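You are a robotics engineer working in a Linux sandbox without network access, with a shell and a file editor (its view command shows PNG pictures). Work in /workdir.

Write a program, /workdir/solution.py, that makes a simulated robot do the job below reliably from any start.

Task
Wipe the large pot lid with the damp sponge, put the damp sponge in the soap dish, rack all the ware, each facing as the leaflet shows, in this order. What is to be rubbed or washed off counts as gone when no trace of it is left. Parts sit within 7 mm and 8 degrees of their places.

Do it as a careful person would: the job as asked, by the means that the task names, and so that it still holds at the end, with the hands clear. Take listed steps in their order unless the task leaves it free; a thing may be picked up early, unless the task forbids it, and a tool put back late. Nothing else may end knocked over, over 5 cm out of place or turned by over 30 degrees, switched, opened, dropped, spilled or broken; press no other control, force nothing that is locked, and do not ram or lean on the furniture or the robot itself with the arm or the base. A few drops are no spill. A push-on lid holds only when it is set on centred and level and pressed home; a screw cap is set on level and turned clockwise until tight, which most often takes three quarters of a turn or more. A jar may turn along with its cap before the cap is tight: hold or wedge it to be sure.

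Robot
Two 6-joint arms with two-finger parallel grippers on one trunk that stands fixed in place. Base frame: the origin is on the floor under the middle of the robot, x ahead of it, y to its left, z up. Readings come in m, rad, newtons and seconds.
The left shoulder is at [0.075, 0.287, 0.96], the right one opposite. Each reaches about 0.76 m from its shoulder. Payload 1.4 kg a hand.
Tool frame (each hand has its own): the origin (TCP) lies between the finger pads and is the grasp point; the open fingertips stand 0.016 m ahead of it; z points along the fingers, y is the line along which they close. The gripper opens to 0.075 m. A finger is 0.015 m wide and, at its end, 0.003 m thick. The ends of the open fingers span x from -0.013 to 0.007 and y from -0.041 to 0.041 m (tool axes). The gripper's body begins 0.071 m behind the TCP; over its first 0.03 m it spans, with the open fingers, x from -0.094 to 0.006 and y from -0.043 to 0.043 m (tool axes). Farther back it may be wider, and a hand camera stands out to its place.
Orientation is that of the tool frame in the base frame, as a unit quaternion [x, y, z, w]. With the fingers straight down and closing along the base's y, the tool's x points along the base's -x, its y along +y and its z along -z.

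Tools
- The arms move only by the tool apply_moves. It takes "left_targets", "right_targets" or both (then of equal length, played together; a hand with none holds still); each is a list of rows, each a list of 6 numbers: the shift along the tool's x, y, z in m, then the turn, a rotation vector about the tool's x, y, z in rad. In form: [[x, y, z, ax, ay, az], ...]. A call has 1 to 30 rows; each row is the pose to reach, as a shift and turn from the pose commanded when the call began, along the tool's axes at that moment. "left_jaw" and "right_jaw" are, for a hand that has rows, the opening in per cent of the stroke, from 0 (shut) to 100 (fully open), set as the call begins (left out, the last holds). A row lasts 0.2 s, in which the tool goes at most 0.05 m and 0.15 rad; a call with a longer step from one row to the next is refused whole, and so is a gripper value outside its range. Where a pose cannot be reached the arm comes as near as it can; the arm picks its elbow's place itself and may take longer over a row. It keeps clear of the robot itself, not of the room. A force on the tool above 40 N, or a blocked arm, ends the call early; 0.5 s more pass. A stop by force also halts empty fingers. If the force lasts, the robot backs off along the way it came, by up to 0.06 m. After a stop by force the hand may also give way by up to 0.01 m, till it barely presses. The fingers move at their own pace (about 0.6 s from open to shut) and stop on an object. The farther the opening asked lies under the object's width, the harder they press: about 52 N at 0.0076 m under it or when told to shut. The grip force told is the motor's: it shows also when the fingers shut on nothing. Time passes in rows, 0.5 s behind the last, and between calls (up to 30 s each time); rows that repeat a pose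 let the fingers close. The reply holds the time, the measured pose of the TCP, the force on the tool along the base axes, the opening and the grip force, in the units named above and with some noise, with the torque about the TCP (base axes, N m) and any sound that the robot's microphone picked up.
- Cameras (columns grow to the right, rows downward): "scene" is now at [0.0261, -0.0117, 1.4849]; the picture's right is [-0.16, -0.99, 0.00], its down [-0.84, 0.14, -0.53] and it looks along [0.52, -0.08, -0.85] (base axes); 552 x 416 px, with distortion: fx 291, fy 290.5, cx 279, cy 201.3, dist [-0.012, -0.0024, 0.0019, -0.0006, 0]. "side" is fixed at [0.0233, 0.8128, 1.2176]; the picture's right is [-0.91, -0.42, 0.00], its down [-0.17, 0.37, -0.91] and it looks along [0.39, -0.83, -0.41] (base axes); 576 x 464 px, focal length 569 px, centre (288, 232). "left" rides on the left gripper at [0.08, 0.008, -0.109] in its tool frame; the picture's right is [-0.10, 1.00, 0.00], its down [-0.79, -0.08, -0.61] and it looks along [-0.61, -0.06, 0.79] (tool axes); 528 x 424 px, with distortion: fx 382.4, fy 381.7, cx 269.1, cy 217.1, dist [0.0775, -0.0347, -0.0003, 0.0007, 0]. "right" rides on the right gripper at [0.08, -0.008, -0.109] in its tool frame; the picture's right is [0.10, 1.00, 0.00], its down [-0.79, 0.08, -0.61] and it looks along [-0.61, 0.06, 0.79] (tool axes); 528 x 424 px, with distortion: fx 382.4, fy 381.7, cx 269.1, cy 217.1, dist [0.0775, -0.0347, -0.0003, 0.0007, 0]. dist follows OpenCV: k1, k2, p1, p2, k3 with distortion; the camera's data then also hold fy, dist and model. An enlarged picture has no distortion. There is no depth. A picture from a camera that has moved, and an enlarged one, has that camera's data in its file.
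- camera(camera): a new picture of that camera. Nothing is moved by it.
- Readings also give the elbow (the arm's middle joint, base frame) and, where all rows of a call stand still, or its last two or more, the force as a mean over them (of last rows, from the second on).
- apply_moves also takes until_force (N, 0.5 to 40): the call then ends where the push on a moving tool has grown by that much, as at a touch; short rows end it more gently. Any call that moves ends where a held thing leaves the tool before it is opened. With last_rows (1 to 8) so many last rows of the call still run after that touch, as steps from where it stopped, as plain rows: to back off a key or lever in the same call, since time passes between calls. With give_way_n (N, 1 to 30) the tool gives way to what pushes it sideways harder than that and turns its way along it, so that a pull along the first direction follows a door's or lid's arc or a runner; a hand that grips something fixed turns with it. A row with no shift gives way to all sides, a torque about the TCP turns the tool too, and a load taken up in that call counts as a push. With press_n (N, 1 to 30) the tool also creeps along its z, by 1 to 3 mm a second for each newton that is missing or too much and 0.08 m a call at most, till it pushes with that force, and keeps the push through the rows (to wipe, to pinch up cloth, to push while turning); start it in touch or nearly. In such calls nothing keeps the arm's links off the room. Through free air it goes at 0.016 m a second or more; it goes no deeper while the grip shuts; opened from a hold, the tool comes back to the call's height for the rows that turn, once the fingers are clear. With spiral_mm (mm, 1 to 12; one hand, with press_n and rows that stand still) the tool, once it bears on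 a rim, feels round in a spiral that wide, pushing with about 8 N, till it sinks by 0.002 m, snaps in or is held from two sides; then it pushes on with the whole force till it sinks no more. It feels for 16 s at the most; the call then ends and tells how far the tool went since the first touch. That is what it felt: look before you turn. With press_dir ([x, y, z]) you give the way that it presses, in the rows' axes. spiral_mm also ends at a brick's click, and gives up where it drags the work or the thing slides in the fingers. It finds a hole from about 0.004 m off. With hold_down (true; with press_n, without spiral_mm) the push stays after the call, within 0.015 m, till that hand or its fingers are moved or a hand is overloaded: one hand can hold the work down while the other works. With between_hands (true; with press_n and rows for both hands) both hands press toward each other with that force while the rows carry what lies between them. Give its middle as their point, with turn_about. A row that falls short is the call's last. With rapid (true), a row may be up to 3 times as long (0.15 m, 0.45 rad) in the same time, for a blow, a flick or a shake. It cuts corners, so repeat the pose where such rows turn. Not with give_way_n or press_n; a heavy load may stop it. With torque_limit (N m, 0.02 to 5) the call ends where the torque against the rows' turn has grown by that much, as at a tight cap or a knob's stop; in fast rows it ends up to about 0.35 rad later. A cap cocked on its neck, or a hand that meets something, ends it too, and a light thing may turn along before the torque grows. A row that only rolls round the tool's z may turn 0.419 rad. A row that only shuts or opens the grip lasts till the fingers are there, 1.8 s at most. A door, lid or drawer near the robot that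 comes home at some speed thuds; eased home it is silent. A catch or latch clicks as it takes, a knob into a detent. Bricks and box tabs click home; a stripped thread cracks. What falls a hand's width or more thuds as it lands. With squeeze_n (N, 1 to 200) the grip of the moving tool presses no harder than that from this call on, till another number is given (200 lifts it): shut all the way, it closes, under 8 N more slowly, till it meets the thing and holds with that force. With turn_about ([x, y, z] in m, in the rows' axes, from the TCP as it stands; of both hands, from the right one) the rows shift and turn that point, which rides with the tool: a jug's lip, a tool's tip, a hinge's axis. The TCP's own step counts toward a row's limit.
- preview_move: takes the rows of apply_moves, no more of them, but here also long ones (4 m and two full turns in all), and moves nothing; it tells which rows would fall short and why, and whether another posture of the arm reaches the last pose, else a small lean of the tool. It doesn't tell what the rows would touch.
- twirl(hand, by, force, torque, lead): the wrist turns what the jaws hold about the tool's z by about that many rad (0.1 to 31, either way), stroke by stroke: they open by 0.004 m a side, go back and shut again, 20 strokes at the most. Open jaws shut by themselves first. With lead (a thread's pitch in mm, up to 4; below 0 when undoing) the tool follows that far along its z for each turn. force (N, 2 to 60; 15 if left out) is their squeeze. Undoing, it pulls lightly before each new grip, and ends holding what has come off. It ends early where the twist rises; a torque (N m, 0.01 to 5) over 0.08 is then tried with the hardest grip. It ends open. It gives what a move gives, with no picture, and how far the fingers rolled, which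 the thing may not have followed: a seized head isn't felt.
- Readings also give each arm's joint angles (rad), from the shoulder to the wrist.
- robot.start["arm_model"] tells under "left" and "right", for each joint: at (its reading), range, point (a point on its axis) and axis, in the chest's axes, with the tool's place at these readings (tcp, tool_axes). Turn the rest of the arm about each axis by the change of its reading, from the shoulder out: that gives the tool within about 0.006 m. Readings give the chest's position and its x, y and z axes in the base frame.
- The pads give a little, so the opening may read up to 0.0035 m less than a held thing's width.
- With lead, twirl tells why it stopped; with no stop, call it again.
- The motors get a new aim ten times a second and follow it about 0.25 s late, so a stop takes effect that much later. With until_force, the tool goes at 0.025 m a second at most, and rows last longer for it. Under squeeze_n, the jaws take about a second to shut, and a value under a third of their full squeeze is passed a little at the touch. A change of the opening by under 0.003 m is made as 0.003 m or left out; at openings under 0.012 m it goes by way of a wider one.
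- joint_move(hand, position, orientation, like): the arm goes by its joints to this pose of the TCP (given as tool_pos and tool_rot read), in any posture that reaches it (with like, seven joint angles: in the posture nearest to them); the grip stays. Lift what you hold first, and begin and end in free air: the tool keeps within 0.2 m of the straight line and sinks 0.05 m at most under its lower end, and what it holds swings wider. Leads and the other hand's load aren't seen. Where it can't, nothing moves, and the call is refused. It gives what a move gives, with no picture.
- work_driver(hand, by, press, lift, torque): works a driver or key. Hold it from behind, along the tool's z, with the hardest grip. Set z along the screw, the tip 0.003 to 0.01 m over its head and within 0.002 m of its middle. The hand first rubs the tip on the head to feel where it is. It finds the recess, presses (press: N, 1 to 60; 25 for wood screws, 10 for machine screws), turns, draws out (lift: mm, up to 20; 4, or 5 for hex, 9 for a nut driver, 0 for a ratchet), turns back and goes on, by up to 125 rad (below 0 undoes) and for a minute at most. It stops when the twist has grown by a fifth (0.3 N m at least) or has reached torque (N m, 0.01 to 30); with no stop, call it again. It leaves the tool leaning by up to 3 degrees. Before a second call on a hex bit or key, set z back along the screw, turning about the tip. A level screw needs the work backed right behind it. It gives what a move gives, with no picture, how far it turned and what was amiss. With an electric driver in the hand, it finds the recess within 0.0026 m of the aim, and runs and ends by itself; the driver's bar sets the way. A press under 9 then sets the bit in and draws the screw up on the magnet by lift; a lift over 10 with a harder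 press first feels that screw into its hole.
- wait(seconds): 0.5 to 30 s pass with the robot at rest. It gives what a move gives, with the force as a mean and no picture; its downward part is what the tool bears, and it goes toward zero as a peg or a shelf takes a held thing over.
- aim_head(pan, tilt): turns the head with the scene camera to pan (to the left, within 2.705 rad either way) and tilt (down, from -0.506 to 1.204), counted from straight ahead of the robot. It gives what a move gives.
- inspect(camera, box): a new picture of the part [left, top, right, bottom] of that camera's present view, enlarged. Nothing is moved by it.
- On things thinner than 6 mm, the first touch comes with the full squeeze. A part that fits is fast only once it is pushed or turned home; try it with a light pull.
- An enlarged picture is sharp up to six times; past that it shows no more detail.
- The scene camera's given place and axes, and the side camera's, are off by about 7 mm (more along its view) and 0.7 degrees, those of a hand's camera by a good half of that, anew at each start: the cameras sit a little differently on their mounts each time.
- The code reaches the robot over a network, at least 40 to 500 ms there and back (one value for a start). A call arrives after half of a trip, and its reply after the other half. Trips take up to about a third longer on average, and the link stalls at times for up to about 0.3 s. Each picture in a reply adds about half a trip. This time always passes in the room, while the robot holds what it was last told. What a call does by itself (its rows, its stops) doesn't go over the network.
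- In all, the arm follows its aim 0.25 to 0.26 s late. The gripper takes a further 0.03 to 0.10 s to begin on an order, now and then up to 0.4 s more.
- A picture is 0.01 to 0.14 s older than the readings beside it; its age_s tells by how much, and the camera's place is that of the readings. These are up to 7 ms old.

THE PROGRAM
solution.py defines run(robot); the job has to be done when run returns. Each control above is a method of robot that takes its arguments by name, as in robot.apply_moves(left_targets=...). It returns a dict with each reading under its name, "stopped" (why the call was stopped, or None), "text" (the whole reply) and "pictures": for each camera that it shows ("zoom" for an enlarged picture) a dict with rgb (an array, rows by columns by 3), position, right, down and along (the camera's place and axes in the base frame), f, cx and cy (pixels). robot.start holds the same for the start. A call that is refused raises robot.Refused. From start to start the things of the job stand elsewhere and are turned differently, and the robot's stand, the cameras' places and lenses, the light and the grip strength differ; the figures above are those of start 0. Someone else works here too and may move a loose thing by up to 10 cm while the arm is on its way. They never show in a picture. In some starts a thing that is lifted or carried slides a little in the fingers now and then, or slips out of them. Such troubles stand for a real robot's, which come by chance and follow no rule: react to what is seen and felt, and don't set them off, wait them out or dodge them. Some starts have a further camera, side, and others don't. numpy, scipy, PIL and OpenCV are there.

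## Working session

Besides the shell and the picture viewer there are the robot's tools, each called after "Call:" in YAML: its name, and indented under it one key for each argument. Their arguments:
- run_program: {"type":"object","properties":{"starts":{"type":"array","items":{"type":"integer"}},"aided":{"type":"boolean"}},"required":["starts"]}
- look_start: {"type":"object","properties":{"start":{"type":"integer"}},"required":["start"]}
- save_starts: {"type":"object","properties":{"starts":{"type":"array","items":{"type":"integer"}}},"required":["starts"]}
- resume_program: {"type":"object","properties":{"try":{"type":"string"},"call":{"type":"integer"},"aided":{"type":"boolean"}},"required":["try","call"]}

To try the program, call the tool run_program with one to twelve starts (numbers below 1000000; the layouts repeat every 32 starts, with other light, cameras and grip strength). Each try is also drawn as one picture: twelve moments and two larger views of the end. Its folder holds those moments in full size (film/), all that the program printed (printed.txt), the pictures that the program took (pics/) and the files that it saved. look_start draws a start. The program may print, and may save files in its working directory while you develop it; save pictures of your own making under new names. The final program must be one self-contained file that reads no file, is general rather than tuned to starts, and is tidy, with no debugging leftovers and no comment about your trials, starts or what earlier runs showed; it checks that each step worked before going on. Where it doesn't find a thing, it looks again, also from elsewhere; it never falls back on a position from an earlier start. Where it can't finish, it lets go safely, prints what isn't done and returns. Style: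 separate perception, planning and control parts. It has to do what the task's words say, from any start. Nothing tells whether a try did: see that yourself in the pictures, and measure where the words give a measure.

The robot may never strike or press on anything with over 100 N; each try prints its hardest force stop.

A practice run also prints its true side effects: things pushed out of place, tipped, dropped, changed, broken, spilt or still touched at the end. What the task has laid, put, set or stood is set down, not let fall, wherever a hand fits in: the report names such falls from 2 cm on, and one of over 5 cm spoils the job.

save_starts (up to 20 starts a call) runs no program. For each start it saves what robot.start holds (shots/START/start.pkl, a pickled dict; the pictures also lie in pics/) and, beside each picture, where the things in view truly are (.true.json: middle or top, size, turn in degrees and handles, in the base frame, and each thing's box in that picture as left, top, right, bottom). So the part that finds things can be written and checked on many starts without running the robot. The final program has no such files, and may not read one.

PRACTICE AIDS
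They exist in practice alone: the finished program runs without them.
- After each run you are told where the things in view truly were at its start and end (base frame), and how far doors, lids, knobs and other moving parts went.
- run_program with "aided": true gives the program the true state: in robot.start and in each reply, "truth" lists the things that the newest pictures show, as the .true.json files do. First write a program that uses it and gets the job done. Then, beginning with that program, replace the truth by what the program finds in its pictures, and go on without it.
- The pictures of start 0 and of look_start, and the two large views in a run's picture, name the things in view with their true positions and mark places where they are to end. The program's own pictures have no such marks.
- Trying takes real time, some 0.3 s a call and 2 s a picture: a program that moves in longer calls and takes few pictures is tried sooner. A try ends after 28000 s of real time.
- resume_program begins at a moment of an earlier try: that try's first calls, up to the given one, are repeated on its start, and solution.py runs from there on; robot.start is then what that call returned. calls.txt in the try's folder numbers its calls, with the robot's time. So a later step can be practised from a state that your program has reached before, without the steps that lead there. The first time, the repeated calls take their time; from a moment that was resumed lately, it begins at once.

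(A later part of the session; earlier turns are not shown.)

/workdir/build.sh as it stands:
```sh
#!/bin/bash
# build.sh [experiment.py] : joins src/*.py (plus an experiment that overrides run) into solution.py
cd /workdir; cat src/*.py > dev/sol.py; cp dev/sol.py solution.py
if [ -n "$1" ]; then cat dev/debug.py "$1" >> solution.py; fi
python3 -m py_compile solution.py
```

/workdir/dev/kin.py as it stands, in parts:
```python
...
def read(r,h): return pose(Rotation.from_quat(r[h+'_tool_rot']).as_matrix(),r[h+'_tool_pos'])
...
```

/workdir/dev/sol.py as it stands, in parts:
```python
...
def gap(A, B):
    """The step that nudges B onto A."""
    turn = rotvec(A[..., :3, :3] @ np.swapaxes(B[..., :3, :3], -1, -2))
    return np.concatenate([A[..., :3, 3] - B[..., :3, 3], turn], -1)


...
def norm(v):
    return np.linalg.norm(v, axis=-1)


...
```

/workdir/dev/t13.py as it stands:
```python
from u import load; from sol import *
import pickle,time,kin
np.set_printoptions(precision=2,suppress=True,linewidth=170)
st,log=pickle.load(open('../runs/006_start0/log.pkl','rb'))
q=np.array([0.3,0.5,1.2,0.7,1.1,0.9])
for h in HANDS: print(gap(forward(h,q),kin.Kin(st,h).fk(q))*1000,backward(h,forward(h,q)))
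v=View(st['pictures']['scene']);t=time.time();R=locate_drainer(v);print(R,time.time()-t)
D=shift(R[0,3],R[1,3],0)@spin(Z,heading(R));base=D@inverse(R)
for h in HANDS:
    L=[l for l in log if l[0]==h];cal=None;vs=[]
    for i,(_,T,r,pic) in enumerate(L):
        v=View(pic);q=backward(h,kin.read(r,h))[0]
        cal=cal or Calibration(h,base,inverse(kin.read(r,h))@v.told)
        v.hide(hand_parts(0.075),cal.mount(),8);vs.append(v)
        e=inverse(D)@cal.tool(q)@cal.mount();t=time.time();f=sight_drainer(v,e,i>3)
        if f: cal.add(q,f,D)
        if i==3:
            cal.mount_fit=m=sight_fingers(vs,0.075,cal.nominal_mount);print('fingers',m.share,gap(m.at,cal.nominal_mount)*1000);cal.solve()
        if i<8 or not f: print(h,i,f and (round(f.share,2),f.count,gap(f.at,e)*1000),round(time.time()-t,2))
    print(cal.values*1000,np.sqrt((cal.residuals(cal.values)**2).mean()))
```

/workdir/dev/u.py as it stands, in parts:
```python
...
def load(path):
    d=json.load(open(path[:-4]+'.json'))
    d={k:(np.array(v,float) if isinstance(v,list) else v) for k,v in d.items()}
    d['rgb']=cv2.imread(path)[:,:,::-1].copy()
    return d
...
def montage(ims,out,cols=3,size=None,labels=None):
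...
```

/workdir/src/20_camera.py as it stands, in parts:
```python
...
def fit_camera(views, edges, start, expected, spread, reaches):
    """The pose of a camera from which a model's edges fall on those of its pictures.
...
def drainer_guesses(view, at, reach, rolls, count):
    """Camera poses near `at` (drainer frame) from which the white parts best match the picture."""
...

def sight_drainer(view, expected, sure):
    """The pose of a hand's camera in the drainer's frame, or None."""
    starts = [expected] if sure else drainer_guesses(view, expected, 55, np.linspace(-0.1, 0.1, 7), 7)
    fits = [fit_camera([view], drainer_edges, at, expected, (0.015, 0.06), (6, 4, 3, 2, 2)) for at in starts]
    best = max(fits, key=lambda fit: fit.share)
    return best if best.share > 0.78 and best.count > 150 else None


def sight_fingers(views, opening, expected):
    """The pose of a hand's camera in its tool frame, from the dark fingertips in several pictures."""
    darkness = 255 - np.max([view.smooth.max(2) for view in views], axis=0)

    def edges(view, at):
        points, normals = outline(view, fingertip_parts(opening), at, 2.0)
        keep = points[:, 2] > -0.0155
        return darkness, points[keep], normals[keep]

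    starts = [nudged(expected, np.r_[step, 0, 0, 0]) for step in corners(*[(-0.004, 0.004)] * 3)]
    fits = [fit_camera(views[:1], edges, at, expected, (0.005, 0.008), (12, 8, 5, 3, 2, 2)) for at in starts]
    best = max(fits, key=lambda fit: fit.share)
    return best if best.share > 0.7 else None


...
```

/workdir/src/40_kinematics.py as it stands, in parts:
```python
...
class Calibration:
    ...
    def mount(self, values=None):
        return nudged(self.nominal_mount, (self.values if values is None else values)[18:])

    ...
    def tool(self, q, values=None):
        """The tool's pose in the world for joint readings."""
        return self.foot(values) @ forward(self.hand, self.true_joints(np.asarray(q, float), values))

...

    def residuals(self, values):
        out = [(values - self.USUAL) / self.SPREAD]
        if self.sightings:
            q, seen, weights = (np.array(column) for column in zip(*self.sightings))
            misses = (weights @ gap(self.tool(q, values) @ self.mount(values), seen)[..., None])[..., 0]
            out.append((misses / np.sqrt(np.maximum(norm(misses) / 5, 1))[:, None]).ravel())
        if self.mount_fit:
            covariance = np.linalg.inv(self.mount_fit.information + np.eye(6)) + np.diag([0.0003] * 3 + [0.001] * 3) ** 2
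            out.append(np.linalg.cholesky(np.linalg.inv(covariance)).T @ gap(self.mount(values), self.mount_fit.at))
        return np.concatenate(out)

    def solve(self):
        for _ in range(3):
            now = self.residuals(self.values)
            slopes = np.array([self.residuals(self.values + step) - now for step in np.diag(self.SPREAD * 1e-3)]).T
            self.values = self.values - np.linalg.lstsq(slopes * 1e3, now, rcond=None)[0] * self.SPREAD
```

```bash
cd /workdir; cat dev/mkposes.py; cat dev/kin.py; cat runs/008_start0/solution.py; cat runs/008_start0/printed.txt | head -60
```

```text
from u import *; from kin import *
import pickle
st=pickle.load(open('../shots/0/start.pkl','rb'))
rng=np.random.default_rng(1)
out={}
for h,sg in(('left',1),('right',-1)):
    K=Kin(st,h);L=[]
    while len(L)<22:
        p=np.array([rng.uniform(0.33,0.66),rng.uniform(-0.25,0.2) if sg>0 else rng.uniform(-0.45,0.05),rng.uniform(0.89,0.99)])
        T=tool(p,rng.uniform(-1.5,1.5),rng.uniform(-0.6,1.0),rng.uniform(-2,2))
        cam=(T@[0.08,0,-0.109,1])[:3]; look=T[:3,:3]@[-0.45,0,0.89]
        if cam[2]<0.93 or look[2]>-0.4: continue
        hit=cam+look*(0.79-cam[2])/look[2]
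        if not(0.5<hit[0]<0.7 and -0.28<hit[1]<0.03): continue
        q,e=K.ik(T,[0,0.6,1.3,0.8,1.57,0])
        if e>1e-4 or np.min(np.minimum(q-K.lim[:,0],K.lim[:,1]-q))<0.08 or q[2]<0.4: continue
        L.append((T,q))
    o=[L.pop(0)]
    while L:
        i=np.argmin([np.abs(q-o[-1][1]).max() for T,q in L]);o.append(L.pop(i))
    out[h]=o
    for T,q in o: print(h,T[:3,3],q)
pickle.dump(out,open('poses.pkl','wb'))
import numpy as np
from scipy.spatial.transform import Rotation
LIVE=[0,1,3,4,5,6]
def rot(v): return Rotation.from_rotvec(v).as_matrix()
def rotvec(R): return Rotation.from_matrix(R).as_rotvec()
def pose(R,p):
    T=np.eye(4);T[:3,:3]=R;T[:3,3]=p;return T
def inv(T): return pose(T[:3,:3].T,-T[:3,:3].T@T[:3,3])
def skew(a): return np.array([[0,-a[2],a[1]],[a[2],0,-a[0]],[-a[1],a[0],0.]])
DOWN=np.diag([-1.,1,-1])
def tool(p,yaw=0,pitch=0,roll=0):
    """pitch: lean of the fingers from straight down toward the heading yaw."""
    return pose(rot([0,0,yaw])@rot([0,-pitch,0])@DOWN@rot([0,0,roll]),p)
class Kin:
    def __init__(s,start,hand):
        m=start['arm_model'][hand]
        C=pose(np.array(start['chest axes']).T,start['chest position'])
        s.at=np.array(m['at'])[LIVE]; s.lim=np.array(m['range'])[LIVE]
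        s.pt=np.array(m['point'])[LIVE]@C[:3,:3].T+C[:3,3]
        s.ax=np.array(m['axis'])[LIVE]@C[:3,:3].T; s.ax/=np.linalg.norm(s.ax,axis=1)[:,None]
        s.T0=C@pose(Rotation.from_matrix(np.array(m['tool_axes']).T).as_matrix(),m['tcp'])
        s.K=[skew(a) for a in s.ax]
    def chain(s,q):
        T=np.eye(4);P=[];A=[]
        for i in range(6):
            P.append(T[:3,:3]@s.pt[i]+T[:3,3]);A.append(T[:3,:3]@s.ax[i])
            d=q[i]-s.at[i];R=np.eye(3)+np.sin(d)*s.K[i]+(1-np.cos(d))*s.K[i]@s.K[i]
            T=T@pose(R,s.pt[i]-R@s.pt[i])
        return T@s.T0,np.array(P),np.array(A)
    def fk(s,q): return s.chain(q)[0]
    def ik(s,T,q0=None,n=60):
        q=np.array(s.at if q0 is None else q0,float)
        for _ in range(n):
            F,P,A=s.chain(q)
            e=np.r_[T[:3,3]-F[:3,3],0.2*rotvec(T[:3,:3]@F[:3,:3].T)]
            if np.linalg.norm(e)<1e-5: break
            J=np.vstack([np.cross(A,F[:3,3]-P).T,0.2*A.T])
            d=np.linalg.solve(J.T@J+1e-5*np.eye(6),J.T@e)
            q=np.clip(q+d*min(1,0.4/np.abs(d).max()),s.lim[:,0],s.lim[:,1])
        return q,np.linalg.norm(e)
def read(r,h): return pose(Rotation.from_quat(r[h+'_tool_rot']).as_matrix(),r[h+'_tool_pos'])
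def joints(r,h): return np.array(r[h+'_joint angles'])[LIVE]
import sys; sys.path.insert(0,'/workdir/dev')
import numpy as np, pickle
from plan0 import *
def jm(robot,h,T,q=None):
    q=ik(h,T)[0];print(h,np.round(q,2),ik(h,T)[1:])
    robot.joint_move(hand=h,position=T[:3,3].tolist(),orientation=Rotation.from_matrix(T[:3,:3]).as_quat().tolist(),like=[float(x) for x in np.insert(q,2,0)])
    return robot.wait(seconds=0.5)
def zoom(robot,h,P,size):
    v=View(robot.camera(camera=h)['pictures'][h]);uv,z=v.project(P);hw=size*v.fx/z
    b=[max(0,uv[0]-hw),max(0,uv[1]-hw*.8),min(v.w,uv[0]+hw),min(v.h,uv[1]+hw*.8)]
    print(np.round(b));robot.inspect(camera=h,box=[int(x) for x in b])
def run(robot):
    jm(robot,'left',tool([0.3,0.25,0.95],0))
    robot.inspect(camera='left',box=[130,150,230,230]);robot.inspect(camera='left',box=[340,140,440,220])
    jm(robot,'left',tool([0.25,0.5,0.97],0.6))
    jm(robot,'right',tool([0.45,-0.2,0.95],0.5))
    jm(robot,'right',tool([0.50,-0.06,0.86],1.57,0.1));zoom(robot,'right',[0.5,-0.02,0.775],0.05)
    jm(robot,'right',tool([0.56,-0.08,0.85],1.57,0.3));zoom(robot,'right',[0.55,-0.02,0.775],0.05)
    jm(robot,'right',tool([0.45,-0.2,0.95],0.5))
    jm(robot,'right',tool([0.25,-0.5,0.97],-0.6))
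    jm(robot,'left',tool([0.4,0.1,0.97],-0.6))
    jm(robot,'left',tool([0.53,0.03,0.92],-1.57,-0.4));zoom(robot,'left',[0.51,-0.01,0.775],0.07)
    jm(robot,'left',tool([0.45,0.0,0.85],0,0.3));zoom(robot,'left',[0.5,-0.01,0.775],0.08)
left [0.17 0.07 1.87 1.2  1.57 0.17] (np.float64(0.33581001070809413), np.float64(0.1625278678653897))
left [-0.78  0.18  1.67  1.29  1.57 -0.18] (np.float64(0.2419371705168325), np.float64(0.12621245161886036))
right [ 0.28  0.73  0.95  1.46  1.57 -0.22] (np.float64(0.07314310760829978), np.float64(0.032422893118446205))
right [ 0.55  1.15  0.51  1.43  1.49 -1.02] (np.float64(0.10892735225855499), np.float64(0.004641138448703619))
[182.  92. 350. 227.]
right [ 0.4   1.31  0.24  1.47  1.3  -1.15] (np.float64(0.06799037312592726), np.float64(-0.015813456662590264))
Traceback (most recent call last):
  File "solution.py", line 18, in run
    jm(robot,'right',tool([0.56,-0.08,0.85],1.57,0.3));zoom(robot,'right',[0.55,-0.02,0.775],0.05)
    ~~^^^^^^^^^^^^^^^^^^^^^^^^^^^^^^^^^^^^^^^^^^^^^^^^
  File "solution.py", line 6, in jm
    robot.joint_move(hand=h,position=T[:3,3].tolist(),orientation=Rotation.from_matrix(T[:3,:3]).as_quat().tolist(),like=[float(x) for x in np.insert(q,2,0)])
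    ~~~~~~~~~~~~~~~~^^^^^^^^^^^^^^^^^^^^^^^^^^^^^^^^^^^^^^^^^^^^^^^^^^^^^^^^^^^^^^^^^^^^^^^^^^^^^^^^^^^^^^^^^^^^^^^^^^^^^^^^^^^^^^^^^^^^^^^^^^^^^^^^^^^^^^^^^^
Refused: it found no way there; nothing moved
```

```bash
cd /workdir; python3 - <<'E'
import re
p='src/40_kinematics.py'; s=open(p).read()
i=s.index("    def residuals(self, values):")
s=s[:i]+'''    def residuals(self, values):
        """Weighted misses: six for each sighting, then those of the mount and of the usual values."""
        out = []
        if self.sightings:
            q, seen, weights = (np.array(column) for column in zip(*self.sightings))
            out.append((weights @ gap(self.tool(q, values) @ self.mount(values), seen)[..., None]).ravel())
        if self.mount_fit:
            covariance = np.linalg.inv(self.mount_fit.information + np.eye(6)) + np.diag([0.0003] * 3 + [0.001] * 3) ** 2
            out.append(np.linalg.cholesky(np.linalg.inv(covariance)).T @ gap(self.mount(values), self.mount_fit.at))
        return np.concatenate(out + [(values - self.USUAL) / self.SPREAD])

    def solve(self):
        """Least squares in which sightings that disagree with the rest count less."""
        count = 6 * len(self.sightings)
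        for round_ in range(4):
            now = self.residuals(self.values)
            slopes = np.array([self.residuals(self.values + step) - now for step in np.diag(self.SPREAD * 1e-3)]).T * 1e3
            trust = np.ones(len(now))
            if round_:
                trust[:count] = np.repeat(1 / np.maximum(norm(now[:count].reshape(-1, 6)) / 4, 1), 6)
            self.values = self.values - np.linalg.lstsq(slopes * trust[:, None], now * trust, rcond=None)[0] * self.SPREAD
'''
open(p,'w').write(s)
p='src/20_camera.py'; s=open(p).read()
old=s[s.index("def sight_drainer("):s.index("def sight_fingers(")]
new='''def sight_drainer(view, expected, search):
    """The pose of a hand's camera in the drainer's frame, or None; `search` also tries far from `expected`."""
    def best_from(starts):
        fits = [fit_camera([view], drainer_edges, at, expected, (0.015, 0.06), (6, 4, 3, 2, 2)) for at in starts]
        best = max(fits, key=lambda fit: fit.share)
        return best if best.share > 0.78 and best.count > 150 else None

    return best_from([expected] + (drainer_guesses(view, expected, 55, np.linspace(-0.1, 0.1, 7), 9) if search else []))


'''
s=s.replace(old,new);open(p,'w').write(s)
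E
sed -i 's/sight_drainer(v,e,i>3)/sight_drainer(v,e,i<4) or sight_drainer(v,e,True)/' dev/t13.py; ./build.sh; cd dev; python3 t13.py; python3 - <<'E'
import pickle
st,log=pickle.load(open('/workdir/runs/006_start0/log.pkl','rb'))
r=log[3][2]
print({k:v for k,v in r.items() if k!='pictures'})
print({k:v for k,v in log[3][3].items() if k!='rgb'})
from u import *
montage([l[3]['rgb'][:,:,::-1] for l in [log[0],log[1],log[2],log[22],log[23],log[24]]],'/workdir/pics/m.png',3)
E
```

```text
[ 0.01  0.07  0.14 -0.01 -0.   -0.2 ] (array([0.3, 0.5, 1.2, 0.7, 1.1, 0.9]), np.float64(0.058285166729010185))
[ 0.01  0.06 -0.02 -0.06  0.03 -0.01] (array([0.3, 0.5, 1.2, 0.7, 1.1, 0.9]), np.float64(0.058285166729010185))
[[ 1.    0.02  0.01  0.61]
 [-0.02  1.    0.   -0.13]
 [-0.01 -0.    1.    0.74]
 [ 0.    0.    0.    1.  ]] 0.8009486198425293
left 0 (0.94, 1218, array([-12.3 ,   7.85,  10.52,  -4.36, -47.46, -28.44])) 0.8
left 1 None 1.49
left 2 (0.88, 1029, array([ 4.17,  2.69, -0.69,  2.47,  1.5 ,  4.96])) 0.73
fingers 0.9795918367346939 [ 1.57 -2.07  2.25 -2.59 -2.57  3.12]
left 3 (0.84, 728, array([-2.38, -1.3 ,  1.78,  1.09, -6.34, -1.9 ])) 0.92
left 4 (0.96, 835, array([-0.57, -0.44, -0.27,  1.99, -4.05,  0.94])) 0.09
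left 5 (0.97, 1259, array([ 0.65,  0.42, -0.78,  1.89, -1.14,  3.59])) 0.09
left 6 (0.91, 1228, array([ 0.27, -0.9 ,  0.29,  0.21, -3.42,  2.6 ])) 0.09
left 7 (0.98, 1327, array([-0.1 , -0.02, -0.54,  1.87, -2.01,  0.96])) 0.1
[-11.46  18.07   3.75  -1.76 -12.78  -4.01   9.05  11.13  -3.92 -36.29   3.16 -20.88   0.     0.38   1.38   6.61  21.83   0.     0.63  -2.2    2.18  -4.11   0.39   1.87] 0.6020081182703052
right 0 (0.93, 517, array([-10.91,  19.3 ,   5.77,  -6.09, -18.48, -19.69])) 0.74
right 1 (0.92, 451, array([-0.01, -0.34, -0.39, -2.8 , -1.05,  1.1 ])) 0.74
right 2 (0.97, 1218, array([ 1.74, -0.6 , -0.74,  2.6 , -3.45,  4.62])) 0.84
fingers 0.9736842105263158 [ 2.69 -0.4  -2.25  2.49 -2.08 -3.46]
right 3 (0.96, 508, array([ 1.78,  1.36,  0.39, -0.4 , -0.57, -5.36])) 0.8
right 4 (0.95, 1363, array([ 0.55,  0.01,  0.29,  5.03, -0.78, -1.86])) 0.09
right 5 (0.97, 940, array([-0.01, -3.62, -0.68,  3.09, -6.55, -6.04])) 0.09
right 6 (0.97, 1077, array([-0.22,  1.13,  0.83,  2.44,  0.41, -1.  ])) 0.09
right 7 (0.98, 372, array([-1.79,  0.77,  0.96, -5.53, -3.43, -3.54])) 0.09
[-12.58  18.14   7.07  -7.96 -10.25  -3.58  -8.05  11.1   -2.76 -15.37   0.42  15.16   0.     0.3    1.87   6.04  20.78   0.     2.3   -0.72  -2.96  -0.12   0.85  -4.19] 0.652824746635964
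{'stopped': None, 'text': 't: 14.8\nleft_tool_pos: [0.5098, 0.0479, 0.9013]\nleft_tool_rot: [0.826, 0.326, 0.036, 0.457]\nleft_wrist_force: [0.2, -0.7, 1.0]\nleft_mean force: [0.08, -0.1, 0.66]\nleft_wrist_torque: [0.05, 0.01, 0.0]\nleft_opening: 0.0751\nleft_grip_force: 0.0\nleft_joint angles: [0.412, 0.414, 0.0, 2.002, -0.096, 1.016, -1.73]\nleft_elbow: [0.176, 0.249, 1.202]\nright_tool_pos: [0.1495, -0.6002, 0.9905]\nright_tool_rot: [0.56, 0.828, -0.003, 0.001]\nright_wrist_force: [-0.5, 1.3, -0.3]\nright_mean force: [-0.45, 1.49, -0.71]\nright_wrist_torque: [0.0, -0.02, -0.01]\nright_opening: 0.0751\nright_grip_force: 0.1\nright_joint angles: [-1.269, 0.328, 0.0, 1.4, 1.41, 1.573, -0.08]\nright_elbow: [0.0909, -0.3999, 1.21]\nchest position: [-0.0001, -0.0001, 0.9599]\nchest axes: [[1.0, 0.0, 0.0], [0.0, 1.0, 0.0], [0.0, 0.0, 1.0]]\nhead pan, tilt: [-0.161, 1.014]', 't': 14.8, 'left_tool_pos': [0.5098, 0.0479, 0.9013], 'left_tool_rot': [0.826, 0.326, 0.036, 0.457], 'left_wrist_force': [0.2, -0.7, 1.0], 'left_mean force': [0.08, -0.1, 0.66], 'left_wrist_torque': [0.05, 0.01, 0.0], 'left_opening': 0.0751, 'left_grip_force': 0.0, 'left_joint angles': [0.412, 0.414, 0.0, 2.002, -0.096, 1.016, -1.73], 'left_elbow': [0.176, 0.249, 1.202], 'right_tool_pos': [0.1495, -0.6002, 0.9905], 'right_tool_rot': [0.56, 0.828, -0.003, 0.001], 'right_wrist_force': [-0.5, 1.3, -0.3], 'right_mean force': [-0.45, 1.49, -0.71], 'right_wrist_torque': [0.0, -0.02, -0.01], 'right_opening': 0.0751, 'right_grip_force': 0.1, 'right_joint angles': [-1.269, 0.328, 0.0, 1.4, 1.41, 1.573, -0.08], 'right_elbow': [0.0909, -0.3999, 1.21], 'chest position': [-0.0001, -0.0001, 0.9599], 'chest axes': [[1.0, 0.0, 0.0], [0.0, 1.0, 0.0], [0.0, 0.0, 1.0]], 'head pan, tilt': [-0.161, 1.014]}
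{'position': array([0.5372, 0.1715, 0.9522]), 'right': array([ 0.4264, -0.4227,  0.7997]), 'down': array([-0.8764,  0.0256,  0.4809]), 'along': array([-0.2237, -0.9058, -0.3596]), 'f': 382.4, 'cx': 269.1, 'cy': 217.1, 'fy': 381.7, 'dist': array([ 0.0775, -0.0347, -0.0003,  0.0007,  0.    ]), 'model': 'radial', 'age_s': 0.023}
```

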